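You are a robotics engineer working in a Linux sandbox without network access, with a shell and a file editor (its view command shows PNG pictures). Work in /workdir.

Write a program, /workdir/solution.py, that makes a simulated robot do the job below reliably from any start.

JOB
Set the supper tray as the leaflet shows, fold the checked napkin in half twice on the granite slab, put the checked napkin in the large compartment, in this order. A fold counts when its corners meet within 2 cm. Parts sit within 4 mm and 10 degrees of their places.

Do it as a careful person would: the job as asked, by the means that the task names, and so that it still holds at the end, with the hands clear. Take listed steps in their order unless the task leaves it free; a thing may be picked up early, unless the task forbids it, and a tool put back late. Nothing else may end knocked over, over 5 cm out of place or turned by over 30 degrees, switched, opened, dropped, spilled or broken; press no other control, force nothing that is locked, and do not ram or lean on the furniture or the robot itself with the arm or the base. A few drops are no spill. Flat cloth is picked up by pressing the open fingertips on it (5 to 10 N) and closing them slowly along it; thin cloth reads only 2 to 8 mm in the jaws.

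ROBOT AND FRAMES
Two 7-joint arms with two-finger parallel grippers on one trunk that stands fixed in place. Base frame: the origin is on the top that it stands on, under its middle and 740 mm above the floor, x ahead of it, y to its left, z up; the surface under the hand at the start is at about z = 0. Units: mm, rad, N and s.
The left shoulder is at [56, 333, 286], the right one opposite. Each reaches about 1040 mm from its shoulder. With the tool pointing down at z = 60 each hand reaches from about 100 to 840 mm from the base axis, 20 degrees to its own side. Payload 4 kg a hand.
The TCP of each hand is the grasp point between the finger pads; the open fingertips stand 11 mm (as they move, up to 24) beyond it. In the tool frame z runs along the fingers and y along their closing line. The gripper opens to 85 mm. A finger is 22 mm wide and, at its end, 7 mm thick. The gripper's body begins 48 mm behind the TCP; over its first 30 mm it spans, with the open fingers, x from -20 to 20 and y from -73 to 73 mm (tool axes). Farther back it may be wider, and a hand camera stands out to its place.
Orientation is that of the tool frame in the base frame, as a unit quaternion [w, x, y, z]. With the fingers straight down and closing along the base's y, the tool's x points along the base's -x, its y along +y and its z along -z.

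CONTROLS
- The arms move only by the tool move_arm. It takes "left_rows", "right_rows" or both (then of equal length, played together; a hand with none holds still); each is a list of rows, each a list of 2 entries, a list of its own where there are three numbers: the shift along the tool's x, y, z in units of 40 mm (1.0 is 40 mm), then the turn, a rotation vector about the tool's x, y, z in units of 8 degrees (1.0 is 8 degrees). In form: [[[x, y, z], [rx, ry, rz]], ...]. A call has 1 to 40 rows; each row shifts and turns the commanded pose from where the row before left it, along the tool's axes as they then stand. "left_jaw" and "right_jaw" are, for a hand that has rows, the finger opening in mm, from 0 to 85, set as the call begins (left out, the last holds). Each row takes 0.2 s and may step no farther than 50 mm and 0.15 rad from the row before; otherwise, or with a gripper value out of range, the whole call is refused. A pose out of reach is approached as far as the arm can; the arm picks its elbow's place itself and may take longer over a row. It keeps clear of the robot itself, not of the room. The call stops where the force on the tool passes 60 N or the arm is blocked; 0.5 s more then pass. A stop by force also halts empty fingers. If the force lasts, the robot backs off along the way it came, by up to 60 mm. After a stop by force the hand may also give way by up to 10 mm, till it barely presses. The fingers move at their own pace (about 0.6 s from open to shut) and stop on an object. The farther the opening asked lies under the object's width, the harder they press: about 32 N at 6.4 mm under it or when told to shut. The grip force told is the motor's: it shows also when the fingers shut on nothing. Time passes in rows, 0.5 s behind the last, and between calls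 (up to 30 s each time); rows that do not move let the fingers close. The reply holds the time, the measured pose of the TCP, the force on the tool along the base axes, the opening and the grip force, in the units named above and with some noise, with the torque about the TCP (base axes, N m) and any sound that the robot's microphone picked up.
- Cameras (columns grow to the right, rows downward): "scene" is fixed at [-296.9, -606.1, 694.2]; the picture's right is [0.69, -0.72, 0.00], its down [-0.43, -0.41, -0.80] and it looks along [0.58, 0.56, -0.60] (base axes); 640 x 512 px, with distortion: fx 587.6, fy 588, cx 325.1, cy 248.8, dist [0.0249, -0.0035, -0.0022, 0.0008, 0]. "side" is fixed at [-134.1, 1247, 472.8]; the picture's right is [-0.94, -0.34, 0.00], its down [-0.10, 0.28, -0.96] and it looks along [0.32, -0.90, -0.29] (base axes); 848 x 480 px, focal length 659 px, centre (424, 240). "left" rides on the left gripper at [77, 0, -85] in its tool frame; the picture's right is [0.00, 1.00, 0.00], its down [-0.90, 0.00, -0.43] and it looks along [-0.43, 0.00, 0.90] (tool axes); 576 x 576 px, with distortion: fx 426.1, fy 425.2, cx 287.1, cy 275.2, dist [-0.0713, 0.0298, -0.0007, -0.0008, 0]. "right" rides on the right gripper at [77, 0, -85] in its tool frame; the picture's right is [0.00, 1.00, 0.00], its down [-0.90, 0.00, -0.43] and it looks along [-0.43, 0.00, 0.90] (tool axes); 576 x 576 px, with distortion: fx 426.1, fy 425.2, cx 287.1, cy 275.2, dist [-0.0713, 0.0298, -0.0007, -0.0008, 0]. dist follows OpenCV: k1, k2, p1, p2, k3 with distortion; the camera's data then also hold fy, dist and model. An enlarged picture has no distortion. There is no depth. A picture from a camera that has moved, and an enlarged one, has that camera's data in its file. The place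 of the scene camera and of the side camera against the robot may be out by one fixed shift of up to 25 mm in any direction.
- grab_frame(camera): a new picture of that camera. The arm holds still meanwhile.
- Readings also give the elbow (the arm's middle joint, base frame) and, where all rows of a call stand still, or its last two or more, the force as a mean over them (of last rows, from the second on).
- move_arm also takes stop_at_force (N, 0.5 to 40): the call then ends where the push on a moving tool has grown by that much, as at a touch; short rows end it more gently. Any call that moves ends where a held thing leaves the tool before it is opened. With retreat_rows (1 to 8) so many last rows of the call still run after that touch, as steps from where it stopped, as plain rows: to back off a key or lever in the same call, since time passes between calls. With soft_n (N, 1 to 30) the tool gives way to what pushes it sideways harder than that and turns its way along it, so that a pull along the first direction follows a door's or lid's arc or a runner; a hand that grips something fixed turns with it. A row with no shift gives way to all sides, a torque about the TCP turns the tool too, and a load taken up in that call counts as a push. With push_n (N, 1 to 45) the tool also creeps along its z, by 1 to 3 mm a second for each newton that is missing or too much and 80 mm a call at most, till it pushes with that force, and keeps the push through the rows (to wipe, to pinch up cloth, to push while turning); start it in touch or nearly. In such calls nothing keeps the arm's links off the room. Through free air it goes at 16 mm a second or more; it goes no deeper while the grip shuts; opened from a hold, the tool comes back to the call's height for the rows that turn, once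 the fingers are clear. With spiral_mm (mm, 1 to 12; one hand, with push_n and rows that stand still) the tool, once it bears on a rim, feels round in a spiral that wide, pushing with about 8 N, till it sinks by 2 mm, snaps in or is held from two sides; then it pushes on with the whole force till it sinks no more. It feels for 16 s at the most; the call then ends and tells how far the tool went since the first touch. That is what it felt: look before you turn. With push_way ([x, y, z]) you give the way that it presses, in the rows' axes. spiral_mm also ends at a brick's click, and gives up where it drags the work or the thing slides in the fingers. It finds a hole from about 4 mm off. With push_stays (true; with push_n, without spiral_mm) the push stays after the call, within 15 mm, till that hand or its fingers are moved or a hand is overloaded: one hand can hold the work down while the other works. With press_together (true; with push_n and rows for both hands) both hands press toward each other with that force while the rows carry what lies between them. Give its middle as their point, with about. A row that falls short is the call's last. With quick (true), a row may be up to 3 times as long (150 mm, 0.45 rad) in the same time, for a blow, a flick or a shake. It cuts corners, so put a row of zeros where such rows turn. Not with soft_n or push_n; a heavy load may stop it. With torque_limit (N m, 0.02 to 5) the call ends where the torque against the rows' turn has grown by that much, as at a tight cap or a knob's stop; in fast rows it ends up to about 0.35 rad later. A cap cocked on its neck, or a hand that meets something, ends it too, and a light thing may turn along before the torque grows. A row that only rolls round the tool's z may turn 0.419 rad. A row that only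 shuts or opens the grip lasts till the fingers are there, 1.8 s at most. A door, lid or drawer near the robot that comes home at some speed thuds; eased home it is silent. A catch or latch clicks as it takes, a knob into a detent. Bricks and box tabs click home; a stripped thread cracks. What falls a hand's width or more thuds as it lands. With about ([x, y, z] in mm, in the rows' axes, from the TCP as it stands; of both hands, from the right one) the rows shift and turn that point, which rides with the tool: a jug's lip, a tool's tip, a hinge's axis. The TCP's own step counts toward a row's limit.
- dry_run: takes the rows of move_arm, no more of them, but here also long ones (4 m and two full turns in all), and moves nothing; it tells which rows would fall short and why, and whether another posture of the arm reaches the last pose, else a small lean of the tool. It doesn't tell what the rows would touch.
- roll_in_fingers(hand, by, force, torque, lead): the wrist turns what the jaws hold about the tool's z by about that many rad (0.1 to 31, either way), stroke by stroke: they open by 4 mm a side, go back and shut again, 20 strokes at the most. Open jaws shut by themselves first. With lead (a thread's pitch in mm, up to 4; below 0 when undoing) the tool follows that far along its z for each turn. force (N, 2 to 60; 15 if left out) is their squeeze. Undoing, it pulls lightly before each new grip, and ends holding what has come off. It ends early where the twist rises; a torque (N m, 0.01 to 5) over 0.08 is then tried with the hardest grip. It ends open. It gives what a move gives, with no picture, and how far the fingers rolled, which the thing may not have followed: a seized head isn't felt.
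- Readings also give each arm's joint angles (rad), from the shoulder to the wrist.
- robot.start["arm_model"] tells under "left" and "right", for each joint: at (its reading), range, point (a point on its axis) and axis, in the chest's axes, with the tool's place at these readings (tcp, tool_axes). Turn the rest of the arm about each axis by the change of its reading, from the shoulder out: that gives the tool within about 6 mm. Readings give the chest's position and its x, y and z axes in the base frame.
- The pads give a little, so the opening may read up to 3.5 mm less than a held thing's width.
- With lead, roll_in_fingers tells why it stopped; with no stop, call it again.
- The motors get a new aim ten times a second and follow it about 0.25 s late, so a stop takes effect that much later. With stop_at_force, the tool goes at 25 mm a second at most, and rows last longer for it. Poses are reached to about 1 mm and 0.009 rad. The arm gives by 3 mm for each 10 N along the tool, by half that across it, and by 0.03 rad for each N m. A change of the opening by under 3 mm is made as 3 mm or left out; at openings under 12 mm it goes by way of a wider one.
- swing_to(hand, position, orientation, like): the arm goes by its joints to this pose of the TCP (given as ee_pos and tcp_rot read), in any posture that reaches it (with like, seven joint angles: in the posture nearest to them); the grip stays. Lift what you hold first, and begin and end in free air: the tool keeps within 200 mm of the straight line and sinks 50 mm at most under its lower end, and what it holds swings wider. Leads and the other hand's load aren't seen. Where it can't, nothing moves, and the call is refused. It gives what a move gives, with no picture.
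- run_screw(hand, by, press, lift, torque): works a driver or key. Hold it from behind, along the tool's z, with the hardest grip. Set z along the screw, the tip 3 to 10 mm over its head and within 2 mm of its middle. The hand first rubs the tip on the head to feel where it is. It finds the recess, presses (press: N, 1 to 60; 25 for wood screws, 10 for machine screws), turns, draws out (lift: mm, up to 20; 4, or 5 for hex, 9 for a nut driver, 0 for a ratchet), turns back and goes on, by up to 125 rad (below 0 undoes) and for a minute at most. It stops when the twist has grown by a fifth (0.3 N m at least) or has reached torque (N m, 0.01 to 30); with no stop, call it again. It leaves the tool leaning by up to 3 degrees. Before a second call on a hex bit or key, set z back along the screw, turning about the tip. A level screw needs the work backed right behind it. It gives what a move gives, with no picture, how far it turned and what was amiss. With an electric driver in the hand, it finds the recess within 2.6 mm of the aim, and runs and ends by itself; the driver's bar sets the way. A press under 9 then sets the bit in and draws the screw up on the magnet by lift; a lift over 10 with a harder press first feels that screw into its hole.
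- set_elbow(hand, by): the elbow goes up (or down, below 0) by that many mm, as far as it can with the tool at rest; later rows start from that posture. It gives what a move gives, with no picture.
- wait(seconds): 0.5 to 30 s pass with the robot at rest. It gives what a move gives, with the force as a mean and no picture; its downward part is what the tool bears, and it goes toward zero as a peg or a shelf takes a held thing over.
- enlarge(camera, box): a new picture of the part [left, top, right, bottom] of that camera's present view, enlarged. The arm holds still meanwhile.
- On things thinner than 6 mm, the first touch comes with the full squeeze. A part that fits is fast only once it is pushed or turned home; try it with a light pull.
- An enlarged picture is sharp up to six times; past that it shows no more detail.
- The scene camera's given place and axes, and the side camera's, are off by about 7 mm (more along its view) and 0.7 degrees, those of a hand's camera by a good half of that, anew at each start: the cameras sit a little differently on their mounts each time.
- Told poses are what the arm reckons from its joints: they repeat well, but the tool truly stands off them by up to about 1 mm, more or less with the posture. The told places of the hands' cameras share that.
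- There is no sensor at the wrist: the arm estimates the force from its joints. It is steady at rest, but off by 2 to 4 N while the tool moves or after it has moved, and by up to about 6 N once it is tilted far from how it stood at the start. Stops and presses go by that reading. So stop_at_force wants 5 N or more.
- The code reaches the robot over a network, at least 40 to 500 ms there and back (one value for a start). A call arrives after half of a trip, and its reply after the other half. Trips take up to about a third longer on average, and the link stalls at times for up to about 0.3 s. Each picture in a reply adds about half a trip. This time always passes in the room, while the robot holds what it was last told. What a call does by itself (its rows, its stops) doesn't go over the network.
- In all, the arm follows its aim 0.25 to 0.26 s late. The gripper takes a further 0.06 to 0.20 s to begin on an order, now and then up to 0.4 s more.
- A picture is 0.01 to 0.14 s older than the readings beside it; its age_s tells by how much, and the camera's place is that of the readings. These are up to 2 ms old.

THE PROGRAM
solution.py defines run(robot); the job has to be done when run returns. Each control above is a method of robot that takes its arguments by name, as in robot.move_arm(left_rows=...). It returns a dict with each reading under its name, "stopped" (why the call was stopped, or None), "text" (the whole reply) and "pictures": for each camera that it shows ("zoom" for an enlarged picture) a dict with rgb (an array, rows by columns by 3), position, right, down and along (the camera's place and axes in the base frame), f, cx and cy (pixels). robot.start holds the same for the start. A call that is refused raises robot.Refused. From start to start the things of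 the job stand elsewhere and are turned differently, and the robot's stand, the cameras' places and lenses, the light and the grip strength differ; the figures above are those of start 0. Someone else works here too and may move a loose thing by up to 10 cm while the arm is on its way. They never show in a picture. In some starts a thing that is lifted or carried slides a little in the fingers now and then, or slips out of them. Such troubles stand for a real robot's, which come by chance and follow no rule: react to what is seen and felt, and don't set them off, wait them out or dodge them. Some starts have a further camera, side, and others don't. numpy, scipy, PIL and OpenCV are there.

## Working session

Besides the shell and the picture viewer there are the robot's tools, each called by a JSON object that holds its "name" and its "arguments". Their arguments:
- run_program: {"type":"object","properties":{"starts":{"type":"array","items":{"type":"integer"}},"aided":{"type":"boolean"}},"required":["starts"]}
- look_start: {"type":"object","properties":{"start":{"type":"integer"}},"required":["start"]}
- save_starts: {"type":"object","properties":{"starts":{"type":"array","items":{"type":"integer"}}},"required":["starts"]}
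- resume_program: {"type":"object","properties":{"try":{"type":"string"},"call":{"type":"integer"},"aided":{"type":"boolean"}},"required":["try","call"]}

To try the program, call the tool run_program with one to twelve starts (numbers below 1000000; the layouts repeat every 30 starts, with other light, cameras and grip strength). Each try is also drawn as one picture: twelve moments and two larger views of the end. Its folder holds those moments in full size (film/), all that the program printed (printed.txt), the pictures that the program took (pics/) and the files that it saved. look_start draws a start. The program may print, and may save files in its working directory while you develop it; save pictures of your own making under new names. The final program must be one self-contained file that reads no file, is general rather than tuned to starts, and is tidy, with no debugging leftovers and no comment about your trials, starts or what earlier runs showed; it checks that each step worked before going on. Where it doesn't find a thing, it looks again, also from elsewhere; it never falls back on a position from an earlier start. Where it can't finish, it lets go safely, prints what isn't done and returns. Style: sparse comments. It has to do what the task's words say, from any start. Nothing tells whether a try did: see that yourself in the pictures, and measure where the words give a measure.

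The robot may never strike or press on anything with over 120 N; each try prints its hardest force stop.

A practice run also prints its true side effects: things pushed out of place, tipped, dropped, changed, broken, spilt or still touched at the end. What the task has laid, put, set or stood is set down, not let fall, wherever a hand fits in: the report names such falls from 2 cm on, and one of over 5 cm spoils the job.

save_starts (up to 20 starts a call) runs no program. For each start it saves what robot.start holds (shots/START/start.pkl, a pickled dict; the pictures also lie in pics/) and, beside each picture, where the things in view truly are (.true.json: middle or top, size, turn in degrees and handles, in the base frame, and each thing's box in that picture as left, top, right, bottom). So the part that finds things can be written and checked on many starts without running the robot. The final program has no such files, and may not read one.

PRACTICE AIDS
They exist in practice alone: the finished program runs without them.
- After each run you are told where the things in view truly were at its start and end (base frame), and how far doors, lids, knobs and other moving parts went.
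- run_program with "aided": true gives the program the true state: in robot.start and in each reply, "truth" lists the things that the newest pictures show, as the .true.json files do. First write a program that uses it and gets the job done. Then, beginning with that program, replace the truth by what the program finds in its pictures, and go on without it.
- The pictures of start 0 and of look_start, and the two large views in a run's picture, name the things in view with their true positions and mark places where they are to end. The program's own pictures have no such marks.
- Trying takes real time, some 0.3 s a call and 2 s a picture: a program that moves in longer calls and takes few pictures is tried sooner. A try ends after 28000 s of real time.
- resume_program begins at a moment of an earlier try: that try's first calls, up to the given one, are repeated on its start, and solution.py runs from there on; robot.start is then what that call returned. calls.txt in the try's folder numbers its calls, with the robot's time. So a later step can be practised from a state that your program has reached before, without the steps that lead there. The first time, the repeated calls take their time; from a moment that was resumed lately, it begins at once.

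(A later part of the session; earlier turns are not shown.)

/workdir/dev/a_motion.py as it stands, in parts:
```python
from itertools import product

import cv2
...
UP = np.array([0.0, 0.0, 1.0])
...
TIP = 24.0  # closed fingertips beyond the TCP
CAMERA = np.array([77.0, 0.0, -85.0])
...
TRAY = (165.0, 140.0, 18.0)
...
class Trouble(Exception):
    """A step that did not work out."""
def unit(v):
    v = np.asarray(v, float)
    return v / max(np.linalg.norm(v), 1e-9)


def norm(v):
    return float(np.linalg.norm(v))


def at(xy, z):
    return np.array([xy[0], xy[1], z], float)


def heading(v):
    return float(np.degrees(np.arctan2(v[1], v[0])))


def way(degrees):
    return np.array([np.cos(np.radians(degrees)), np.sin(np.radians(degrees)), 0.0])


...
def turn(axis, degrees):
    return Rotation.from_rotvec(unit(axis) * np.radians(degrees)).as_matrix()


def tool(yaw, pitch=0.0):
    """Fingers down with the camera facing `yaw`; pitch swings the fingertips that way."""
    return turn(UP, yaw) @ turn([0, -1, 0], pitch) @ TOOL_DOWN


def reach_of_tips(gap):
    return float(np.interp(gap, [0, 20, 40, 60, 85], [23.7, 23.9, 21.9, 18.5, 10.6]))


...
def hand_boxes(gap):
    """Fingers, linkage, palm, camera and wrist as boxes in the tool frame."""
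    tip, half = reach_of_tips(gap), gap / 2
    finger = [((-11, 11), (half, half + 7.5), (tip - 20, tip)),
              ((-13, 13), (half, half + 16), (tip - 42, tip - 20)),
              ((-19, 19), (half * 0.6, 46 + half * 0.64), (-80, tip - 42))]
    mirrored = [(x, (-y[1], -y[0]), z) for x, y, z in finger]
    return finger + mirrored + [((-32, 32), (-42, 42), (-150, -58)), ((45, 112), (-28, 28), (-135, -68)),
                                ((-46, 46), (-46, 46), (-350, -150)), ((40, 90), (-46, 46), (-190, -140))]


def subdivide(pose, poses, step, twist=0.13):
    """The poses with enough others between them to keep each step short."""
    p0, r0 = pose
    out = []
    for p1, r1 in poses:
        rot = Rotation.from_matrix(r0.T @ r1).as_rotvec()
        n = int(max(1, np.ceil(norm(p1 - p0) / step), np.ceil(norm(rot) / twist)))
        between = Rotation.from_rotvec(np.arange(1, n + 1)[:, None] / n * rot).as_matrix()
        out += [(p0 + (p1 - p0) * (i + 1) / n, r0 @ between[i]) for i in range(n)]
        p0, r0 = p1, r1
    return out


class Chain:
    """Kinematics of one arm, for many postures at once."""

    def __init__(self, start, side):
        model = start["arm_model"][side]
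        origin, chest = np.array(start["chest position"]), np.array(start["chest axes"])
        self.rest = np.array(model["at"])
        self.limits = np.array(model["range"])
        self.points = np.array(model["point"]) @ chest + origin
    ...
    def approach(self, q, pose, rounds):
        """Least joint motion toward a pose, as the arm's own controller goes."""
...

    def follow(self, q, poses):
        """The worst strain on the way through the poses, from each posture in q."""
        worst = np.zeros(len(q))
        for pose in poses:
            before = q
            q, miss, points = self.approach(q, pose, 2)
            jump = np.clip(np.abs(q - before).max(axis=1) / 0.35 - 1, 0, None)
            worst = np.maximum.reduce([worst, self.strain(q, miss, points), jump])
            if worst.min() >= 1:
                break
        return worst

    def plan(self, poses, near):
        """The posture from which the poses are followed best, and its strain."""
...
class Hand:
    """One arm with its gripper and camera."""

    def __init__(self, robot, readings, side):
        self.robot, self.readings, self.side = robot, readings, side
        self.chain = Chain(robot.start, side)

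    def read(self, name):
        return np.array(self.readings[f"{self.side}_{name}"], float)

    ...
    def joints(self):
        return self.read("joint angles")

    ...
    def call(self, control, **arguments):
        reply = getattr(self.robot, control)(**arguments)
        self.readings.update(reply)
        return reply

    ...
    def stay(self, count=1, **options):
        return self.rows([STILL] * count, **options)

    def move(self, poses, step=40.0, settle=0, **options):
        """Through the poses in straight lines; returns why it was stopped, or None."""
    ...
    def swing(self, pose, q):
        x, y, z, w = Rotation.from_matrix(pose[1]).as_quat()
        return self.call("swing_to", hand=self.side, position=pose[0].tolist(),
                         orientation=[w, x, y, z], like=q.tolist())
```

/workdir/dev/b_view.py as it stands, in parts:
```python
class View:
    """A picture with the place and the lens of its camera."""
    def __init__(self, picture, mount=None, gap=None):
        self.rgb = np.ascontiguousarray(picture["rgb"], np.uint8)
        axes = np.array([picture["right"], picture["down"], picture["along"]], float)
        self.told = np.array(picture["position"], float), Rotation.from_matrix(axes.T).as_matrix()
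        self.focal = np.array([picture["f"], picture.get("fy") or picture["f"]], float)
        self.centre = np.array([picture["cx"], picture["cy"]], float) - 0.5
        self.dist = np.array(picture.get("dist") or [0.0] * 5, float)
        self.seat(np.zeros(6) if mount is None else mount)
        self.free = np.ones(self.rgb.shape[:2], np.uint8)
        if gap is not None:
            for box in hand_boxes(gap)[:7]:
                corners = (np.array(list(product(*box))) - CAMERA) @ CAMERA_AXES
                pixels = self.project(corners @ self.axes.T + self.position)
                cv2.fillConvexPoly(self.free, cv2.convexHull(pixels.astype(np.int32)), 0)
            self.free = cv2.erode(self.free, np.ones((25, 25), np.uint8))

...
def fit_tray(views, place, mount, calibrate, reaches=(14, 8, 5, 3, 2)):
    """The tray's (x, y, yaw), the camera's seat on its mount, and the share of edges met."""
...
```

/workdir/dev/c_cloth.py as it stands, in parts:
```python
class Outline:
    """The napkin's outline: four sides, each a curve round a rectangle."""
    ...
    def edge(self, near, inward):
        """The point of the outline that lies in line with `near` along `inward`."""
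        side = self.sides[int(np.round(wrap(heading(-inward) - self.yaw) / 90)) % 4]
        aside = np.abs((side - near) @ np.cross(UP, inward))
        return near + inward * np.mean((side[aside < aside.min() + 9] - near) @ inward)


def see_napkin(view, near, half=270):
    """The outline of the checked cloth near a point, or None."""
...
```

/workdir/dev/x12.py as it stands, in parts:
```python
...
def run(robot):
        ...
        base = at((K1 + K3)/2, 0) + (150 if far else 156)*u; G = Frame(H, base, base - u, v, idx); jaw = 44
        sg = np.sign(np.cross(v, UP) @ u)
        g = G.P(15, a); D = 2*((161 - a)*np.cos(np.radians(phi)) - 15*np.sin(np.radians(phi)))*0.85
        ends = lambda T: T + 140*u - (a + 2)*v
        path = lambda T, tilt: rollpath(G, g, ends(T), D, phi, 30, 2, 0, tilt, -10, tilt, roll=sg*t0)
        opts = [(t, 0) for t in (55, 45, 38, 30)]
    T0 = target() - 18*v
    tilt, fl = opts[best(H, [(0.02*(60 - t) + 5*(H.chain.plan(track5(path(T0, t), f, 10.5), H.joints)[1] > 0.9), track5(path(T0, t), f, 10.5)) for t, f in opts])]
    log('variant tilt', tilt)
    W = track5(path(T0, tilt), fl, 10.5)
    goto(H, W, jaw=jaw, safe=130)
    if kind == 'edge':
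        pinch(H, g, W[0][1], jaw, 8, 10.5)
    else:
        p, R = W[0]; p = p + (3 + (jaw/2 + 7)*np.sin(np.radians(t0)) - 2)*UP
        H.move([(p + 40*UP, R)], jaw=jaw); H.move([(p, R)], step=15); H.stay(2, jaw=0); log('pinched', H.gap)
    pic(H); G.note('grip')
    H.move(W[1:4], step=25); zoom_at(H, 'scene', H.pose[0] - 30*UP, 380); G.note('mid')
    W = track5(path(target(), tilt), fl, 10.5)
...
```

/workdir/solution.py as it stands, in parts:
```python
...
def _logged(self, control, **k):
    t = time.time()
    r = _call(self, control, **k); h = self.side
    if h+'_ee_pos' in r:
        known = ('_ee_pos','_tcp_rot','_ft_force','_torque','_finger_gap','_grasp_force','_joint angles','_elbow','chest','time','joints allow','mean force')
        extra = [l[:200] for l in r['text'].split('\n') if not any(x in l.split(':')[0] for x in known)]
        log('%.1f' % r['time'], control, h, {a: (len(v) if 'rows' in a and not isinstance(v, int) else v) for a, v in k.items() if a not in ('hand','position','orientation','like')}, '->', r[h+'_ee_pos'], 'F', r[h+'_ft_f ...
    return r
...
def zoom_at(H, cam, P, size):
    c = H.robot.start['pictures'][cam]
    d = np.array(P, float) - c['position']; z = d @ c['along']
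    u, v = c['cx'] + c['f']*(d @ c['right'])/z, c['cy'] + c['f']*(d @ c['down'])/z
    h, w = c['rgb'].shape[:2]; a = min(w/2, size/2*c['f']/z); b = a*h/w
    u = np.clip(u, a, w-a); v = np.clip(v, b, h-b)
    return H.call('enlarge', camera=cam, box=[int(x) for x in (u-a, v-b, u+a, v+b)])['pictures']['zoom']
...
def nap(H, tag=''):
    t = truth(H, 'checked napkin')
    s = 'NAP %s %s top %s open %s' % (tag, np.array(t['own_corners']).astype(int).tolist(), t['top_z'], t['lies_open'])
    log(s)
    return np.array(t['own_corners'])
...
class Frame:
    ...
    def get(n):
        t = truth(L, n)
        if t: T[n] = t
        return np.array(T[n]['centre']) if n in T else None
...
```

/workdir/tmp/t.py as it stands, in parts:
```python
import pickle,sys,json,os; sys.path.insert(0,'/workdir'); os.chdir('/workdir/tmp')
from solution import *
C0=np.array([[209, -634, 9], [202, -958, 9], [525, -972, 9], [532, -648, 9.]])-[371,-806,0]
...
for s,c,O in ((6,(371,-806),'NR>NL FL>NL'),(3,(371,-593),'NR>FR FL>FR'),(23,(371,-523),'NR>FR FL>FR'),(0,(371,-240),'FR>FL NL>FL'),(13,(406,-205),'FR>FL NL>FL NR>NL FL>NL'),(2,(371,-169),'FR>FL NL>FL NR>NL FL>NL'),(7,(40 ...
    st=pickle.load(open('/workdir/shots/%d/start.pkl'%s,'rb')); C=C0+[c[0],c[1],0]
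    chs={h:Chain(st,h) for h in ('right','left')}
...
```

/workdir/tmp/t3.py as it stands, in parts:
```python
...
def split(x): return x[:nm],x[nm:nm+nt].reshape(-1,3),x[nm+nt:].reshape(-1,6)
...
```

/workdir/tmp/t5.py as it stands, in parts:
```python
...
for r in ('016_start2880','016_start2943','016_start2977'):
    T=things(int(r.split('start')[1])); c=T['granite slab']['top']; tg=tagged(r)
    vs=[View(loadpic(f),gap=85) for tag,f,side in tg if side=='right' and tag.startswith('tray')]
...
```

View /workdir/tmp/m1.png

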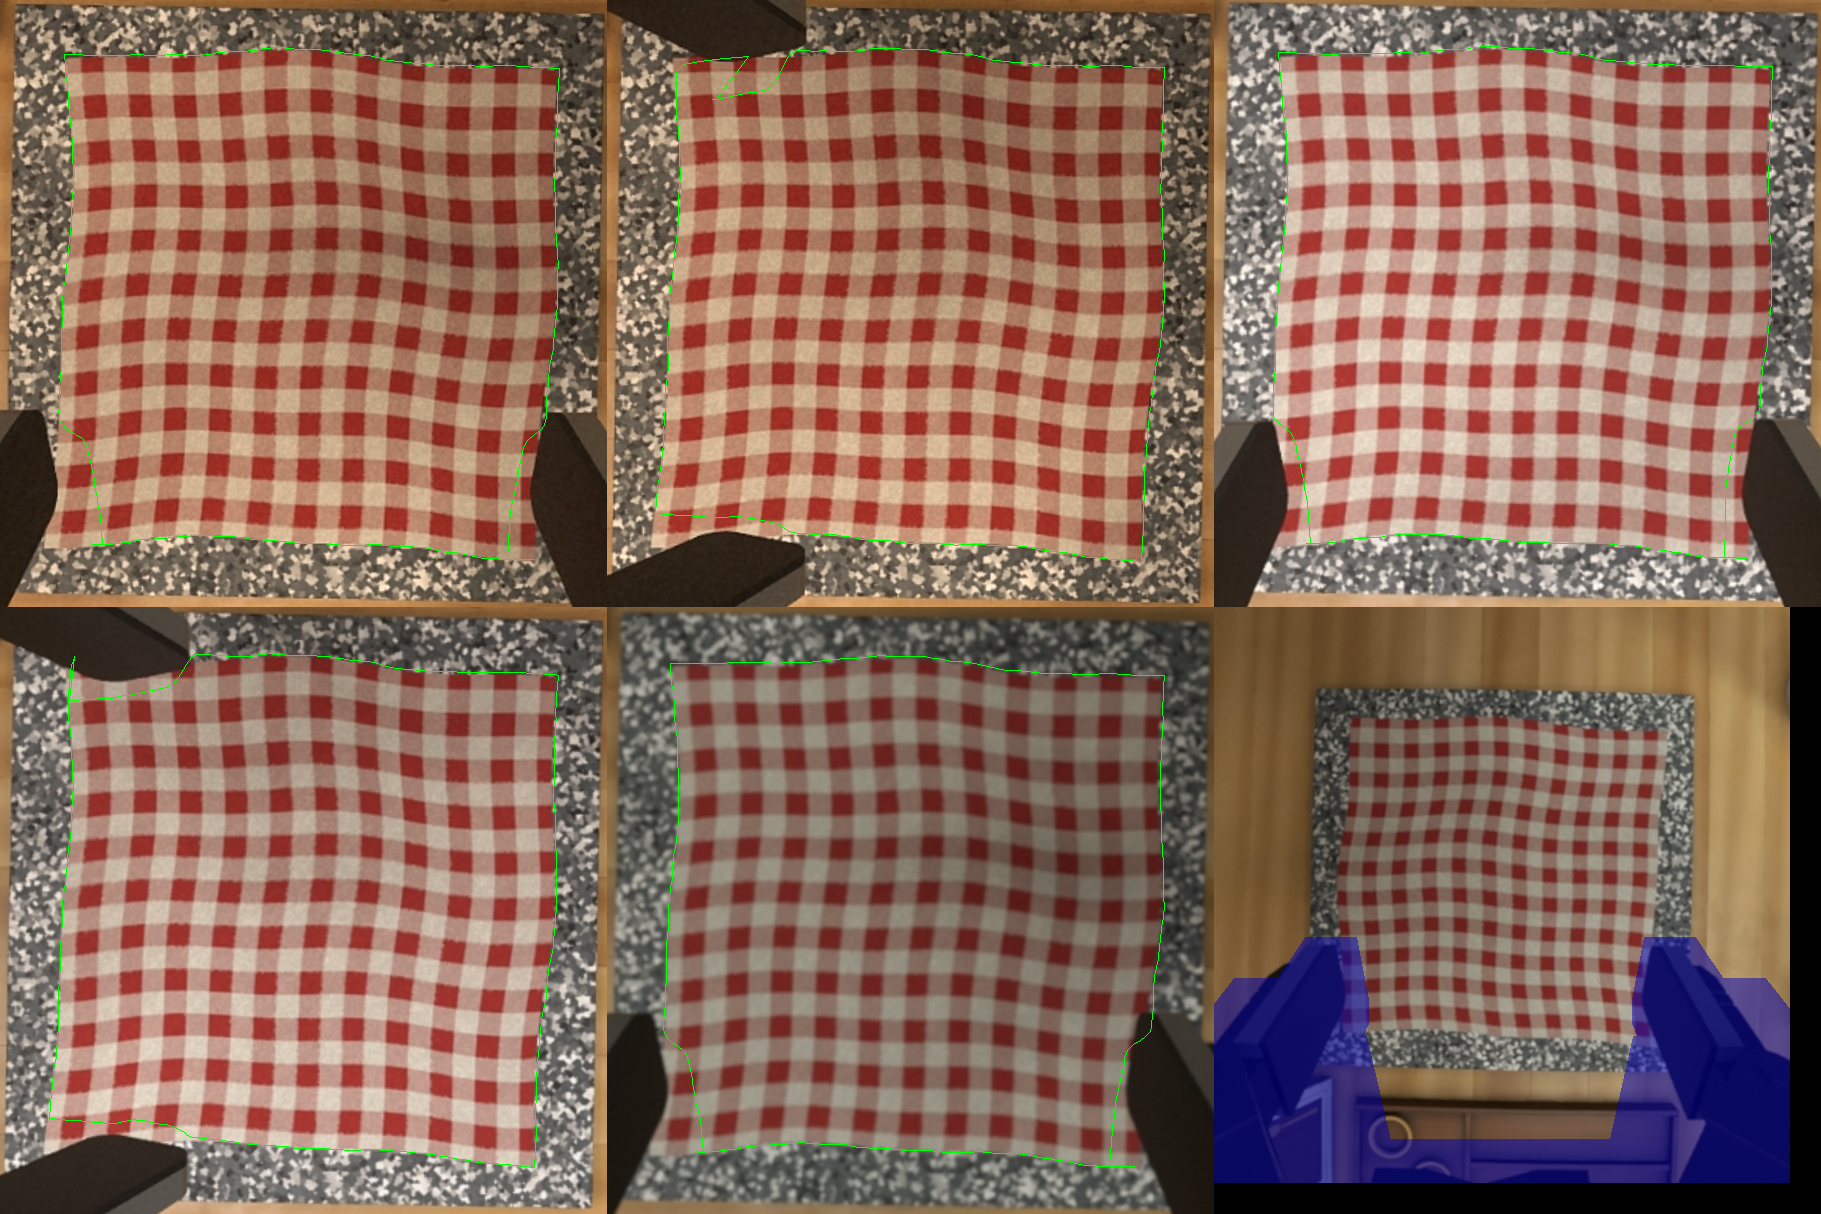

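```bash
cd /workdir; python3 - <<'E'
s=open('/workdir/dev/a_motion.py').read()
s=s.replace('''(half, half + 7.5), (tip - 20, tip)),
              ((-13, 13), (half, half + 16), (tip - 42, tip - 20)),''','''(half, half + 7.5), (tip - 17, tip)),
              ((-12, 12), (half, half + 19), (tip - 42, tip - 17)),''')
s=s.replace('''from itertools import product
''','''from functools import lru_cache
from itertools import product
''')
s=s.replace('''def subdivide(''','''@lru_cache(maxsize=None)
def hand_points(gap):
    points = []
    for box in hand_boxes(gap):
        step = 8 if box[2][1] > -20 else 14 if box[2][1] > -50 else 28
        lines = [np.linspace(a, b, int(np.ceil((b - a) / step)) + 1) for a, b in box]
        points += [p for p in product(*lines) if any(v in ends for v, ends in zip(p, box))]
    return np.array(points)


def subdivide(''',1)
s=s.replace('''class Chain:''','''class Room:
    """What the hands have to keep clear of."""

    def __init__(self):
        self.posts = {}
        self.leaflets = []
        self.tray = None

    def distance(self, points, spare=()):
        x, y, z = points[..., 0], points[..., 1], points[..., 2]
        found = [np.maximum(np.hypot(x, y) - 75, z - 150)]
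        for name, (place, radius, top) in self.posts.items():
            if name not in spare:
                found.append(np.maximum(np.hypot(x - place[0], y - place[1]) - radius, z - top))
        for foot, yaw, half in self.leaflets:
            back, aside = (points - foot) @ way(yaw), np.abs((points - foot) @ way(yaw + 90))
            found += [np.maximum.reduce([0.44 * z - 0.9 * back, aside - half, z - 268]) - 6, 185 - back]
        if self.tray is not None and "tray" not in spare:
            local = np.abs((points - at(self.tray, 0)) @ turn(UP, self.tray[2]))
            found.append(np.maximum.reduce([local[..., 0] - TRAY[0], local[..., 1] - TRAY[1], z - TRAY[2]]))
        if "table" not in spare:
            found.append(z - 11)
        return np.minimum.reduce(found)

    def clearance(self, poses, gap, spare=(), load=None):
        shape = hand_points(int(np.ceil(gap / 5) * 5))
        shape = shape if load is None else np.vstack([shape, load])
        return min(float(self.distance(shape @ r.T + p, spare).min()) for p, r in poses)


class Chain:''')
s=s.replace('''    def __init__(self, robot, readings, side):
        self.robot, self.readings, self.side = robot, readings, side
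        self.chain = Chain(robot.start, side)
''','''    def __init__(self, robot, readings, room, side):
        self.robot, self.readings, self.room, self.side = robot, readings, room, side
        self.chain = Chain(robot.start, side)
        self.mount = np.zeros(6)
''')
s+='''
    def polar(self, pose):
        """A pose as seen from the arm's base: bearing, radius, height, yaw and lean."""
        p, r = pose
        bearing = heading(p - self.chain.base)
        r = turn(UP, -bearing) @ r
        lean = unit(np.cross(r[:, 2], UP)) * np.degrees(np.arccos(np.clip(-r[2, 2], -1, 1)))
        yaw = heading((turn(lean, -norm(lean)) @ r)[:, 0])
        return np.array([bearing, norm((p - self.chain.base)[:2]), p[2], yaw, lean[0], lean[1]])

    def cartesian(self, polar):
        bearing, radius, z, yaw, *lean = polar
        return (at(self.chain.base + radius * way(bearing), z),
                turn(UP, bearing) @ turn([*lean, 0], norm(lean)) @ tool(yaw + 180))

    def arc(self, a, b):
        count = int(np.abs((b - a) / [8, 80, 80, 20, 12, 12]).max()) + 1
        return [self.cartesian(a + (b - a) * i / count) for i in range(count + 1)]

    def travel(self, poses, jaw=None):
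        """Takes the empty hand to the first pose, in a posture that can follow the others."""
        gap = max(self.gap, jaw or 0)
        here, there = self.polar(self.pose), self.polar(poses[0])
        limit = np.clip(self.chain.plan(poses, self.joints)[1] + 0.15, 0.6, 0.97)

        def raised(polar, z, inward=False):
            radius = np.clip(polar[1], 340, 480) if inward else polar[1]
            return np.array([polar[0], radius, max(z, polar[2]), polar[3], *(polar[4:] * (not inward))])

        def free(path):
            ends = min(self.room.clearance([pose], gap) for pose in (path[0], path[-1]))
            return self.room.clearance(subdivide(path[0], path, 30), gap) > min(15, ends - 2)

        out = [self.pose] + self.arc(raised(here, min(here[2] + 70, 190)), raised(here, 350, True))
        back = self.arc(raised(there, 350, True), raised(there, min(there[2] + 70, 190))) + poses[:1]
        paths = [[self.pose] + self.arc(raised(here, z), raised(there, z)) + poses[:1] for z in (100, 150, 230, 330)]
        paths.append(out + self.arc(raised(here, 350, True), raised(there, 350, True)) + back)
        for path in paths:
            steps = subdivide(path[0], path + poses[1:], 40)
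            if free(path) and self.chain.follow(self.joints[None], steps, 3)[0] < limit:
                break
        else:
            q, strain = self.chain.plan(back + poses[1:], self.joints)
            if strain >= 1:
                back = [(at(poses[0][0], max(poses[0][0][2], 200)), poses[0][1]), poses[0]]
                q, strain = self.chain.plan(back + poses[1:], self.joints)
            if q is None or not free(back) or not free(out):
                raise Trouble("no free way for the arm")
            self.move(out)
            try:
                self.swing(back[0], q)
            except self.robot.Refused as error:
                raise Trouble("the arm can't swing there") from error
            path = back
        stop = self.move(path, step=45, jaw=jaw)
        if stop:
            raise Trouble(f"the arm was stopped on its way: {stop}")

    def easiest(self, options, gap, spare=(), margin=4.0):
        """Of (cost, poses, ...) options the best one that is free and in reach, or None."""
        best, least = None, np.inf
        for option in sorted(options, key=lambda o: o[0]):
            if option[0] >= least:
                break
            if self.room.clearance(option[1], gap, spare) > margin:
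                strain = self.chain.plan(option[1], self.joints)[1]
                if strain < 0.95 and option[0] + max(strain - 0.3, 0) < least:
                    best, least = option, option[0] + max(strain - 0.3, 0)
        return best

    def picture(self):
        return View(self.call("grab_frame", camera=self.side)["pictures"][self.side], self.mount, self.gap)

    def look_at(self, target, distance, yaws=range(0, 360, 30), leans=(0, 12, 25, 40), raise_by=12.0):
        """A picture with the target above the fingers, from as nearly overhead as can be."""
        aside = np.cross(UP, unit(at(target - self.chain.base, 0)))
        options = []
        for yaw, lean, sign in product(yaws, leans, (-1, 1)):
            if lean or sign > 0:
                tilt = turn(aside, sign * lean)
                r = tilt @ tool(yaw, raise_by - 25.5)
                p = target + distance * tilt[:, 2] - r @ CAMERA
                spin = abs(self.polar((p, r))[3] - self.polar(self.pose)[3])
                options.append((lean / 60 + spin / 900, [(p, r)]))
        best = self.easiest(options, 85, margin=22)
        if best is None:
            raise Trouble("no place to look from")
        self.travel(best[1], jaw=85)
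        return self.picture()
'''
s=s.replace('''    def follow(self, q, poses):
        """The worst strain on the way through the poses, from each posture in q."""
        worst = np.zeros(len(q))
        for pose in poses:
            before = q
            q, miss, points = self.approach(q, pose, 2)
''','''    def follow(self, q, poses, spare=0):
        """The worst strain on the way through the poses but the first few, from each posture in q."""
        worst = np.zeros(len(q))
        for i, pose in enumerate(poses):
            before = q
            q, miss, points = self.approach(q, pose, 2)
            if i < min(spare, len(poses) - 1):
                continue
''')
open('/workdir/dev/a_motion.py','w').write(s)
E
cat > dev/xn.py <<'E'

import os, time, pickle
from itertools import combinations
np.set_printoptions(precision=1, suppress=True, linewidth=200)
LOG = open('log.txt', 'a')
def log(*a): print(*a, file=LOG, flush=True)
def start_no(): return int(os.getcwd().split('start')[-1].split('_')[0])
_call = Hand.call
TRUTH = {}
def _logged(self, control, **k):
    t = time.time()
    r = _call(self, control, **k); h = self.side
    for x in r.get('truth', []): TRUTH[x['name']] = x
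    if h+'_ee_pos' in r:
        known = ('_ee_pos','_tcp_rot','_ft_force','_torque','_finger_gap','_grasp_force','_joint angles','_elbow','chest','time','joints allow','mean force','stops so far')
        extra = [l[:200] for l in r['text'].split('\n') if not any(x in l.split(':')[0] for x in known)]
        log('%.1f' % r['time'], control, h, {a: (len(v) if 'rows' in a and not isinstance(v, int) else v) for a, v in k.items() if a not in ('hand','position','orientation','like')}, '->', r[h+'_ee_pos'], 'F', r[h+'_ft_force'], 'T', r[h+'_torque'], 'gap', r[h+'_finger_gap'], r[h+'_grasp_force'], 'q', np.round(r[h+'_joint angles'], 2).tolist(), extra or '', 'real %.1f' % (time.time()-t))
    return r
Hand.call = _logged
def zoom_at(H, cam, P, size):
    c = H.robot.start['pictures'][cam]
    d = np.array(P, float) - c['position']; z = d @ c['along']
    u, v = c['cx'] + c['f']*(d @ c['right'])/z, c['cy'] + c['f']*(d @ c['down'])/z
    h, w = c['rgb'].shape[:2]; a = min(w/2, size/2*c['f']/z); b = a*h/w
    u = np.clip(u, a, w-a); v = np.clip(v, b, h-b)
    return H.call('enlarge', camera=cam, box=[int(x) for x in (u-a, v-b, u+a, v+b)])['pictures']['zoom']
def own(): return np.array(TRUTH['checked napkin']['own_corners'])
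def setup(robot, sides=('right',)):
    for x in robot.start['truth']: TRUTH[x['name']] = x
    slab = np.array(TRUTH['granite slab']['top']); tray = slab + [-14, 370, 0]
    room = Room(); room.tray = np.array([tray[0], tray[1], -1.0]); room.leaflets = [(at(tray + [193, 46, 0], 0), -1.0, 235), (at(tray + [193, 820, 0], 0), -1.0, 235)]
    for n, r, h in (('soup cup', 42, 68), ('soup cup cover', 42, 34), ('salt pot', 17, 54), ('pepper pot', 17, 54), ('relish dish', 26, 32)):
        if n in TRUTH: room.posts[n] = (TRUTH[n]['centre'][:2], r, h)
    rd = dict(robot.start); hands = {s: Hand(robot, rd, room, s) for s in ('left', 'right')}
    L = hands['left']; L.travel([L.cartesian([50, 400, 350, 0, 0, 0])])
    H = hands['right']; b = heading(H.chain.base - tray)
    views = [H.look_at(at(tray, 12), 440, [b + o + d for d in (0, -20, 20, -40, 40)], raise_by=6) for o in (-80, 0, 80)]
    room.tray, H.mount, q = fit_tray(views, room.tray, H.mount, True)
    log('calibrated', room.tray, H.mount.round(2).tolist(), q)
    pickle.dump(H.mount, open('mount.pkl', 'wb'))
    return hands, slab
def look_cloth(H, near, dist, tag, z=9.5):
    V = H.look_at(at(near, z), dist, [89, 179, 269, 359]); O = see_napkin(V, at(near, z))
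    log('PIC', tag, 'size', O.size, 'whole', O.whole)
    return O
class Fr:
    def __init__(s, K1, u, v, order): s.K1, s.u, s.v, s.order = at(K1, 0), u, v, list(order)
    def P(s, a, b): return s.K1 + a*s.u + b*s.v
    def n(s, f): return np.sin(np.radians(f))*s.u + np.cos(np.radians(f))*s.v
    def hd(s, f): return heading(s.n(f))
    def note(s, tag):
        t = TRUTH['checked napkin']; c = own()[s.order]
        L = np.array([[round((k - s.K1) @ s.u), round((k - s.K1) @ s.v), k[2]] for k in c]).astype(int)
        log('LOC', tag, L.tolist(), 'top', int(t['top_z']), t['lies_open'], (L[0]-L[2])[:2].tolist(), (L[1]-L[3])[:2].tolist(), 'sp', int(max(norm(a-b) for a, b in combinations(c, 2)))); return c
def track5(pts, flip, z0):
    out = []
    for p, h, hd, t, *r in pts:
        R = turn(np.cross(UP, way(hd)), t) @ turn(way(hd), r[0] if r else 0) @ tool(hd + flip)
        out.append((at(p, z0 + h) - TIP*R[:, 2], R))
    return out
def rollpath(F, g, end, D, phi1, h, k, last, tilt, t0=0, tend=30, roll=0, rise=45, hend=12, hd0=0):
    D0 = norm(at(end - g, 0)); f0 = np.degrees(np.arctan2((end-g) @ F.u, (end-g) @ F.v))
    pts = [(g, 0, F.hd(hd0), t0, roll), (g + 0.3*rise*F.n(0), 0.6*rise, F.hd(hd0*0.7 + k*phi1*0.3), t0 + (tilt-t0)*0.6, roll*0.6), (g + 0.9*rise*F.n(phi1/2), rise, F.hd(hd0*0.3 + k*phi1*0.7), tilt, roll*0.3), (g + D*F.n(phi1), 30 + (h-20), F.hd(k*phi1), tilt)]
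    for s in np.linspace(0, 1, 7)[1:]:
        f = phi1 + (f0-phi1)*s
        pts.append((g + (D + (D0-D)*s)*F.n(f), h if s < 0.9 else hend, F.hd(k*phi1*(1-s) + last*s), min(tilt, tend + 45*(1-s))))
    return pts
def pinch(H, pose, jaw, force=7, lift=0.0):
    p, R = pose; p = p + (TIP - reach_of_tips(jaw))*R[:, 2] + lift*UP
    H.move([(p + 2*UP, R)], step=20, jaw=jaw)
    H.stay(3, push_n=force)
    H.stay(2, push_n=force, jaw=0)
    log('pinched', H.gap)
def release(H, v, kind, z0, opening=22):
    H.stay(1, jaw=opening)
    p, R = H.pose
    if kind == 0:
        H.move([(p + 8*UP - 12*R[:, 2], R), (p - 25*R[:, 2] + 70*UP, R)], step=25)
    else:
        low = (hand_points(int(opening))[:40*3] @ R.T + p)[:, 2].min()
        low = (hand_points(int(opening)) @ R.T + p)[:, 2].min()
        p = p + (z0 + 1.5 - low)*UP
        H.move([(p, R), (p + kind*v, R), (p + (kind + 10)*v + 70*UP, R)], step=12)
E
cat > dev/x14.py <<'E'
V1 = [(36, 2, 0), (26, 2, 0), (20, 2, 0), (26, 2, 45), (36, 6, 45), (20, 5, 0)]
V2 = [('edge', 26, 3, 0, 0), ('edge', 26, 3, 0, 45), ('edge', 36, 3, 0, 45), ('edge', 36, -4, -3.5, 45), ('edge', 30, -3, -3, 0), ('corner', 56, 14, 0, 45),
      ('edge', 20, 3, 0, 0), ('edge', 44, -6, -3, 45), ('corner', 48, 10, 0, 0), ('edge', 30, 1, -1.5, 45), ('edge', 30, 6, 0, 55), ('edge', 26, 1, -2, 0)]
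def fold(H, F, g, m, jaw, a, phi, last, rel, z, target, t0=0, tilts=(45, 38, 30), hd0=0, short=1.0, h=20):
    D = 2*((161.5 - m - 2)*np.cos(np.radians(phi)) - a*np.sin(np.radians(phi)))*short
    path = lambda end, tilt, f: track5(rollpath(F, g, end, D, phi, h, 2, last, tilt, t0, min(30, tilt), hd0=hd0), f, z)
    end = target() - 18*F.u - 20*F.v
    pre = lambda W: [(W[0][0] + 50*UP, W[0][1])] + W
    b = H.easiest([(0.02*(45 - t), pre(path(end, t, f)), t, f) for t in tilts for f in (90, -90)], jaw, spare=('table',))
    if b is None: log('LOC unreachable'); return False
    W, tilt, fl = b[1:]
    H.travel(W, jaw=jaw)
    pinch(H, W[1], jaw); H.picture(); log('PIC grip')
    if H.gap < 1.2: H.stay(1, jaw=jaw); log('LOC missed'); return False
    if H.move(W[2:5], step=25): log('LOC slipped'); return False
    F.note('mid')
    W = path(target(), tilt, fl)
    H.move(W[4:], step=25); H.picture(); log('PIC held'); F.note('held')
    release(H, F.v, rel, z)
    return True
def run(robot):
    hands, slab = setup(robot); H = hands['right']; s = start_no(); i = (s//30) % 12
    jaw, over, rel = V1[i % 6]; log('variant', V1[i % 6], V2[i])
    O = look_cloth(H, slab, 520, 'flat')
    order = [1, 2, 0, 3] if slab[1] < -700 else [1, 0, 2, 3]
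    K = own()[order]; u = unit(at(K[1]-K[0], 0)); v = at(K[2]-K[0], 0); v = unit(v - (v @ u)*u)
    F = Fr(K[0], u, v, order); a = 74
    e = at(O.edge(F.P(a, 0), v), 0); g = e + (jaw/2 + over)*v; m = (g - F.K1) @ v + jaw/2
    log('variant off', round((e - F.K1) @ v))
    if not fold(H, F, g, m, jaw, a, 24, -8, rel, 9.5, lambda: at(own()[order[2]], 0) + (a + 2)*u + (6 - m)*v): return
    O = look_cloth(H, slab + 70*v, 470, 'one', 10.5); K1, K2, K3, K4 = F.note('one')
    if max(norm(K1-K3), norm(K2-K4)) > 40: return
    kind, jaw, over, t0, rel = V2[i]
    v2 = unit(at(K4-K3, 0)); u2 = unit(-v - (-v @ v2)*v2); G = Fr(K3, u2, v2, order)
    goal = lambda: at(own()[[order[1], order[3]]].mean(0), 0)
    if kind == 'edge':
        a = 58; e = at(O.edge(G.P(a, 0), v2), 0); g = e + (jaw/2 + over)*v2; m = (g - G.K1) @ v2 + jaw/2
        ok = fold(H, G, g, m, jaw, a, 10, -8, rel, 10.5, lambda: goal() + a*u2 + (4 - m)*v2, t0, short=0.85, h=25)
    else:
        c = at((K1 + K3)/2, 0); g = c + over*unit(u2 + v2); a = over*0.7; m = over*0.7 + 8
        ok = fold(H, G, g, m, jaw, a, 20, 0, rel, 8, lambda: goal() + a*u2 + (0 - m)*v2, 0, short=0.85, h=30, hd0=-45)
    if ok:
        look_cloth(H, goal() + 80*u2 - 80*v2, 400, 'two', 12); G.note('two')
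E
cat > tmp/build.sh <<'E'
#!/bin/bash
cd /workdir; cat dev/a_motion.py dev/b_view.py dev/c_cloth.py dev/xn.py dev/$1.py > solution.py
E
chmod +x tmp/build.sh; tmp/build.sh x14
cat > tmp/mock.py <<'E'
import pickle,sys,os,importlib.util,numpy as np,json,cv2,time
from scipy.spatial.transform import Rotation
spec=importlib.util.spec_from_file_location('solution','/workdir/solution.py')
os.makedirs('/workdir/tmp/mk_start%s'%sys.argv[1],exist_ok=True); os.chdir('/workdir/tmp/mk_start%s'%sys.argv[1]); open('log.txt','w').close()
S=importlib.util.module_from_spec(spec); spec.loader.exec_module(S)
class Robot:
    class Refused(Exception): pass
    def __init__(s,n):
        s.start=pickle.load(open('/workdir/shots/%d/start.pkl'%(n%30),'rb')); s.r=dict(s.start); s.ch={h:S.Chain(s.start,h) for h in('left','right')}; s.n=0
        s.t0=[t for c in ('right','left','scene') for t in json.load(open('/workdir/shots/%d/pics/000_%s.true.json'%(n%30,c)))['things']]
        s.c=np.array([t for t in s.t0 if t['name']=='checked napkin'][0]['own_corners']); s.start['truth']=s.truth(); s.rows=0
    def truth(s):
        out=[dict(t) for t in s.t0]
        for t in out:
            if t['name']=='checked napkin': t['own_corners']=s.c.tolist()
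        return out
    def out(s,text=''):
        s.r.update(text=text,stopped=None,truth=s.truth()); return dict(s.r)
    def put(s,h,p,R,q):
        x,y,z,w=Rotation.from_matrix(R).as_quat(); s.r[h+'_ee_pos']=p.round(1).tolist(); s.r[h+'_tcp_rot']=[w,x,y,z]; s.r[h+'_joint angles']=q.tolist()
    def move_arm(s,**k):
        for h in('left','right'):
            if h+'_rows' not in k: continue
            p=np.array(s.r[h+'_ee_pos'])
            if h+'_jaw' in k:
                if s.r[h+'_finger_gap']>5 and k[h+'_jaw']<5: s.g=p
                if s.r[h+'_finger_gap']<5 and k[h+'_jaw']>5 and p[2]<80:
                    d=(p-s.g)[:2]; ax=int(abs(d[1])>abs(d[0])); sg=np.sign(d[ax]); c=s.c.copy()
                    if s.n<2:
                        for i in range(4):
                            if (c[i,ax]-c[:,ax].mean())*sg<0:
                                j=min((j for j in range(4) if (c[j,ax]-c[:,ax].mean())*sg>0),key=lambda j:abs(c[j,1-ax]-c[i,1-ax])); s.c[i]=c[j]
                        s.c[:,ax]-=20*sg
                    s.n+=1
                s.r[h+'_finger_gap']=max(k[h+'_jaw'],4.0)
            w,x,y,z=s.r[h+'_tcp_rot']; R=Rotation.from_quat([x,y,z,w]).as_matrix(); q=np.array([s.r[h+'_joint angles']])
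            assert 1<=len(k[h+'_rows'])<=40
            for d,r in k[h+'_rows']:
                assert np.linalg.norm(d)*40<=50 and np.linalg.norm(r)*8<=8.6; s.rows+=1
                p=p+R@np.array(d)*40; R=R@Rotation.from_rotvec(np.radians(8*np.array(r))).as_matrix(); q,_,_=s.ch[h].approach(q,(p,R),3)
            s.put(h,p,R,q[0])
        return s.out()
    def swing_to(s,hand,position,orientation,like):
        w,x,y,z=orientation; s.put(hand,np.array(position),Rotation.from_quat([x,y,z,w]).as_matrix(),np.array(like)); return s.out()
    def grab_frame(s,camera): return {'pictures':{camera:s.start['pictures'].get(camera)},'truth':s.truth(),'text':''}
    def enlarge(s,camera,box): return {'pictures':{'zoom':s.start['pictures'].get(camera)},'truth':s.truth(),'text':''}
R=Robot(int(sys.argv[1]))
def fake(view,near,half=270):
    c=R.c.copy(); lo,hi=c.min(0),c.max(0); mid=np.array([t for t in R.t0 if t['name']=='granite slab'][0]['top'])
    for ax in (0,1):
        if hi[ax]-lo[ax]<100:
            if lo[ax]>mid[ax]: lo[ax]=hi[ax]-157
            else: hi[ax]=lo[ax]+157
    ce=(lo+hi)/2; sz=(hi-lo)/2
    O=S.Outline(ce,0,[np.array([ce+sz[k%2]*S.way(90*k)+t*S.way(90*k+90) for t in np.arange(-sz[1-k%2]+12,sz[1-k%2]-12,3)]) for k in range(4)]); O.whole=True; return O
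S.see_napkin=fake; S.fit_tray=lambda v,p,m,c,**k:(p,m,1.0)
t=time.time(); S.run(R); print('cpu %.1f rows %d'%(time.time()-t,R.rows),end=' ')
E
for s in 3241 3271 3391 3244 3394; do python3 tmp/mock.py $s; grep -E "^(variant|LOC (one|two|unre|miss))|swing" tmp/mk_start$s/log.txt | cut -c1-40 | tr '\n' ';'; echo; done
```

```text
Traceback (most recent call last):
  File "/workdir/tmp/mock.py", line 57, in <module>
    t=time.time(); S.run(R); print('cpu %.1f rows %d'%(time.time()-t,R.rows),end=' ')
                   ~~~~~^^^
  File "/workdir/solution.py", line 659, in run
    hands, slab = setup(robot); H = hands['right']; s = start_no(); i = (s//30) % 12
                  ~~~~~^^^^^^^
  File "/workdir/solution.py", line 591, in setup
    views = [H.look_at(at(tray, 12), 440, [b + o + d for d in (0, -20, 20, -40, 40)], raise_by=6) for o in (-80, 0, 80)]
             ~~~~~~~~~^^^^^^^^^^^^^^^^^^^^^^^^^^^^^^^^^^^^^^^^^^^^^^^^^^^^^^^^^^^^^^^^^^^^^^^^^^^
  File "/workdir/solution.py", line 365, in look_at
    return self.picture()
           ~~~~~~~~~~~~^^
  File "/workdir/solution.py", line 348, in picture
    return View(self.call("grab_frame", camera=self.side)["pictures"][self.side], self.mount, self.gap)
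  File "/workdir/solution.py", line 377, in __init__
    self.dist = np.array(picture.get("dist") or [0.0] * 5, float)
                         ^^^^^^^^^^^^^^^^^^^^^^^^^^^^^^^^
ValueError: The truth value of an array with more than one element is ambiguous. Use a.any() or a.all()
Traceback (most recent call last):
  File "/workdir/tmp/mock.py", line 57, in <module>
    t=time.time(); S.run(R); print('cpu %.1f rows %d'%(time.time()-t,R.rows),end=' ')
                   ~~~~~^^^
  File "/workdir/solution.py", line 659, in run
    hands, slab = setup(robot); H = hands['right']; s = start_no(); i = (s//30) % 12
                  ~~~~~^^^^^^^
  File "/workdir/solution.py", line 591, in setup
    views = [H.look_at(at(tray, 12), 440, [b + o + d for d in (0, -20, 20, -40, 40)], raise_by=6) for o in (-80, 0, 80)]
             ~~~~~~~~~^^^^^^^^^^^^^^^^^^^^^^^^^^^^^^^^^^^^^^^^^^^^^^^^^^^^^^^^^^^^^^^^^^^^^^^^^^^
  File "/workdir/solution.py", line 365, in look_at
    return self.picture()
           ~~~~~~~~~~~~^^
  File "/workdir/solution.py", line 348, in picture
    return View(self.call("grab_frame", camera=self.side)["pictures"][self.side], self.mount, self.gap)
  File "/workdir/solution.py", line 377, in __init__
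    self.dist = np.array(picture.get("dist") or [0.0] * 5, float)
                         ^^^^^^^^^^^^^^^^^^^^^^^^^^^^^^^^
ValueError: The truth value of an array with more than one element is ambiguous. Use a.any() or a.all()
Traceback (most recent call last):
  File "/workdir/tmp/mock.py", line 57, in <module>
    t=time.time(); S.run(R); print('cpu %.1f rows %d'%(time.time()-t,R.rows),end=' ')
                   ~~~~~^^^
  File "/workdir/solution.py", line 659, in run
    hands, slab = setup(robot); H = hands['right']; s = start_no(); i = (s//30) % 12
                  ~~~~~^^^^^^^
  File "/workdir/solution.py", line 591, in setup
    views = [H.look_at(at(tray, 12), 440, [b + o + d for d in (0, -20, 20, -40, 40)], raise_by=6) for o in (-80, 0, 80)]
             ~~~~~~~~~^^^^^^^^^^^^^^^^^^^^^^^^^^^^^^^^^^^^^^^^^^^^^^^^^^^^^^^^^^^^^^^^^^^^^^^^^^^
  File "/workdir/solution.py", line 365, in look_at
    return self.picture()
           ~~~~~~~~~~~~^^
  File "/workdir/solution.py", line 348, in picture
    return View(self.call("grab_frame", camera=self.side)["pictures"][self.side], self.mount, self.gap)
  File "/workdir/solution.py", line 377, in __init__
    self.dist = np.array(picture.get("dist") or [0.0] * 5, float)
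                         ^^^^^^^^^^^^^^^^^^^^^^^^^^^^^^^^
ValueError: The truth value of an array with more than one element is ambiguous. Use a.any() or a.all()
Traceback (most recent call last):
  File "/workdir/tmp/mock.py", line 57, in <module>
    t=time.time(); S.run(R); print('cpu %.1f rows %d'%(time.time()-t,R.rows),end=' ')
                   ~~~~~^^^
  File "/workdir/solution.py", line 659, in run
    hands, slab = setup(robot); H = hands['right']; s = start_no(); i = (s//30) % 12
                  ~~~~~^^^^^^^
  File "/workdir/solution.py", line 591, in setup
    views = [H.look_at(at(tray, 12), 440, [b + o + d for d in (0, -20, 20, -40, 40)], raise_by=6) for o in (-80, 0, 80)]
             ~~~~~~~~~^^^^^^^^^^^^^^^^^^^^^^^^^^^^^^^^^^^^^^^^^^^^^^^^^^^^^^^^^^^^^^^^^^^^^^^^^^^
  File "/workdir/solution.py", line 365, in look_at
    return self.picture()
           ~~~~~~~~~~~~^^
  File "/workdir/solution.py", line 348, in picture
    return View(self.call("grab_frame", camera=self.side)["pictures"][self.side], self.mount, self.gap)
  File "/workdir/solution.py", line 377, in __init__
    self.dist = np.array(picture.get("dist") or [0.0] * 5, float)
                         ^^^^^^^^^^^^^^^^^^^^^^^^^^^^^^^^
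ValueError: The truth value of an array with more than one element is ambiguous. Use a.any() or a.all()
Traceback (most recent call last):
  File "/workdir/tmp/mock.py", line 57, in <module>
    t=time.time(); S.run(R); print('cpu %.1f rows %d'%(time.time()-t,R.rows),end=' ')
                   ~~~~~^^^
  File "/workdir/solution.py", line 659, in run
    hands, slab = setup(robot); H = hands['right']; s = start_no(); i = (s//30) % 12
                  ~~~~~^^^^^^^
  File "/workdir/solution.py", line 591, in setup
    views = [H.look_at(at(tray, 12), 440, [b + o + d for d in (0, -20, 20, -40, 40)], raise_by=6) for o in (-80, 0, 80)]
             ~~~~~~~~~^^^^^^^^^^^^^^^^^^^^^^^^^^^^^^^^^^^^^^^^^^^^^^^^^^^^^^^^^^^^^^^^^^^^^^^^^^^
  File "/workdir/solution.py", line 365, in look_at
    return self.picture()
           ~~~~~~~~~~~~^^
  File "/workdir/solution.py", line 348, in picture
    return View(self.call("grab_frame", camera=self.side)["pictures"][self.side], self.mount, self.gap)
  File "/workdir/solution.py", line 377, in __init__
    self.dist = np.array(picture.get("dist") or [0.0] * 5, float)
                         ^^^^^^^^^^^^^^^^^^^^^^^^^^^^^^^^
ValueError: The truth value of an array with more than one element is ambiguous. Use a.any() or a.all()
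```

```bash
cd /workdir; sed -i 's/np.array(picture.get("dist") or \[0.0\] \* 5, float)/np.array(picture.get("dist", np.zeros(5)), float)/; s/picture.get("fy") or picture\["f"\]/picture.get("fy", picture["f"])/' dev/b_view.py; tmp/build.sh x14
cat > tmp/mk.sh <<'E'
#!/bin/bash
cd /workdir; for s in "$@"; do echo -n "$s: "; python3 tmp/mock.py $s 2>&1 | tail -3 | tr '\n' ' ' | cut -c1-400; grep -E "^(variant|LOC (one|two|end|unre|miss))|swing" tmp/mk_start$s/log.txt | sed -E 's/^[0-9.]+ swing.*/swing/; s/\[\[.*//' | cut -c1-50 | tr '\n' ';'; echo; done
E
chmod +x tmp/mk.sh; tmp/mk.sh 3241 3391 3244 3394
```

```text
3241: cpu 1.1 rows 160 
variant (36, 2, 0) ('edge', 26, 3, 0, 0);swing;variant off -11;swing;LOC one ;LOC unreachable;
3391: cpu 1.2 rows 161 
variant (20, 5, 0) ('corner', 56, 14, 0, 45);swing;variant off -11;swing;LOC one ;LOC unreachable;
3244: cpu 1.4 rows 241 
variant (36, 2, 0) ('edge', 26, 3, 0, 0);variant off -2;swing;LOC one ;swing;LOC two ;
3394: cpu 0.4 rows 114 
variant (20, 5, 0) ('corner', 56, 14, 0, 45);variant off -2;LOC unreachable;
```

```bash
cd /workdir; python3 - <<'E'
s=open('dev/x14.py').read()
s=s.replace("V1 = [(36, 2, 0), (26, 2, 0), (20, 2, 0), (26, 2, 45), (36, 6, 45), (20, 5, 0)]","V1 = [(36, 2, 0, 45), (26, 2, 0, 45), (20, 2, 0, 45), (26, 2, 45, 45), (36, 2, 45, 45), (26, 2, 0, 45), (26, 2, 45, 20), (26, 2, 0, 30), (20, 5, 0, 45), (26, 2, 45, 30), (20, 2, 35, 0), (16, 2, 0, 30)]")
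s=s.replace("jaw, over, rel = V1[i % 6]; log('variant', V1[i % 6], V2[i])","jaw, over, rel, tilt = V1[i]; log('variant', V1[i], V2[i])")
s=s.replace("(6 - m)*v): return","(6 - m)*v, tilts=(tilt,)): return").replace("tilts=(45, 38, 30)","tilts=(45, 38, 30, 22, 15)")
s=s.replace("    H.travel(W, jaw=jaw)\n","    log('variant tilt', tilt)\n    H.travel(W, jaw=jaw)\n")
open('dev/x14.py','w').write(s)
E
tmp/build.sh x14; tmp/mk.sh $(seq 3241 30 3571)
cat > tmp/s2.sh <<'E'
#!/bin/bash
for d in $(ls -d /workdir/runs/$1_start* | sort -t t -k3 -V); do echo -n "== ${d##*start} "; grep -E "^variant|^pinched|^LOC ($2|miss|slip|unre)|stopped" $d/log.txt | sed -E 's/^[0-9.]+ (move_arm|swing).*\[.(stopped|right hand|left hand)/\2/; s/\[\[.*\]\] //; s/^LOC //; s/^variant //; s/^pinched /g/; s/ +/ /g' | cut -c1-70 | tr '\n' ';' ; echo; done
E
```

```text
3241: cpu 1.2 rows 217 
variant (36, 2, 0, 45) ('edge', 26, 3, 0, 0);swing;variant off -11;variant tilt 45;swing;LOC one ;variant tilt 22;LOC two ;
3271: cpu 1.2 rows 229 
variant (26, 2, 0, 45) ('edge', 26, 3, 0, 45);swing;variant off -11;variant tilt 45;swing;LOC one ;variant tilt 22;swing;LOC two ;
3301: cpu 1.2 rows 232 
variant (20, 2, 0, 45) ('edge', 36, 3, 0, 45);swing;variant off -11;variant tilt 45;swing;LOC one ;variant tilt 30;swing;LOC two ;
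3331: cpu 1.3 rows 234 
variant (26, 2, 45, 45) ('edge', 36, -4, -3.5, 45);swing;variant off -11;variant tilt 45;swing;LOC one ;variant tilt 30;LOC two ;
3361: cpu 1.2 rows 225 
variant (36, 2, 45, 45) ('edge', 30, -3, -3, 0);swing;variant off -11;variant tilt 45;swing;LOC one ;variant tilt 22;LOC two ;
3391: cpu 1.3 rows 225 
variant (26, 2, 0, 45) ('corner', 56, 14, 0, 45);swing;variant off -11;variant tilt 45;swing;LOC one ;variant tilt 22;LOC two ;
3421: cpu 0.9 rows 222 
variant (26, 2, 45, 20) ('edge', 20, 3, 0, 0);swing;variant off -11;variant tilt 20;LOC one ;variant tilt 22;LOC two ;
3451: cpu 1.2 rows 229 
variant (26, 2, 0, 30) ('edge', 44, -6, -3, 45);swing;variant off -11;variant tilt 30;swing;LOC one ;variant tilt 30;swing;LOC two ;
3481: cpu 1.2 rows 218 
variant (20, 5, 0, 45) ('corner', 48, 10, 0, 0);swing;variant off -11;variant tilt 45;swing;LOC one ;variant tilt 22;LOC two ;
3511: cpu 1.2 rows 237 
variant (26, 2, 45, 30) ('edge', 30, 1, -1.5, 45);swing;variant off -11;variant tilt 30;swing;LOC one ;variant tilt 30;swing;LOC two ;
3541: cpu 1.0 rows 232 
variant (20, 2, 35, 0) ('edge', 30, 6, 0, 55);swing;variant off -11;variant tilt 0;LOC one ;variant tilt 30;swing;LOC two ;
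3571: cpu 1.1 rows 222 
variant (16, 2, 0, 30) ('edge', 26, 1, -2, 0);swing;variant off -11;variant tilt 30;swing;LOC one ;variant tilt 22;LOC two ;
```

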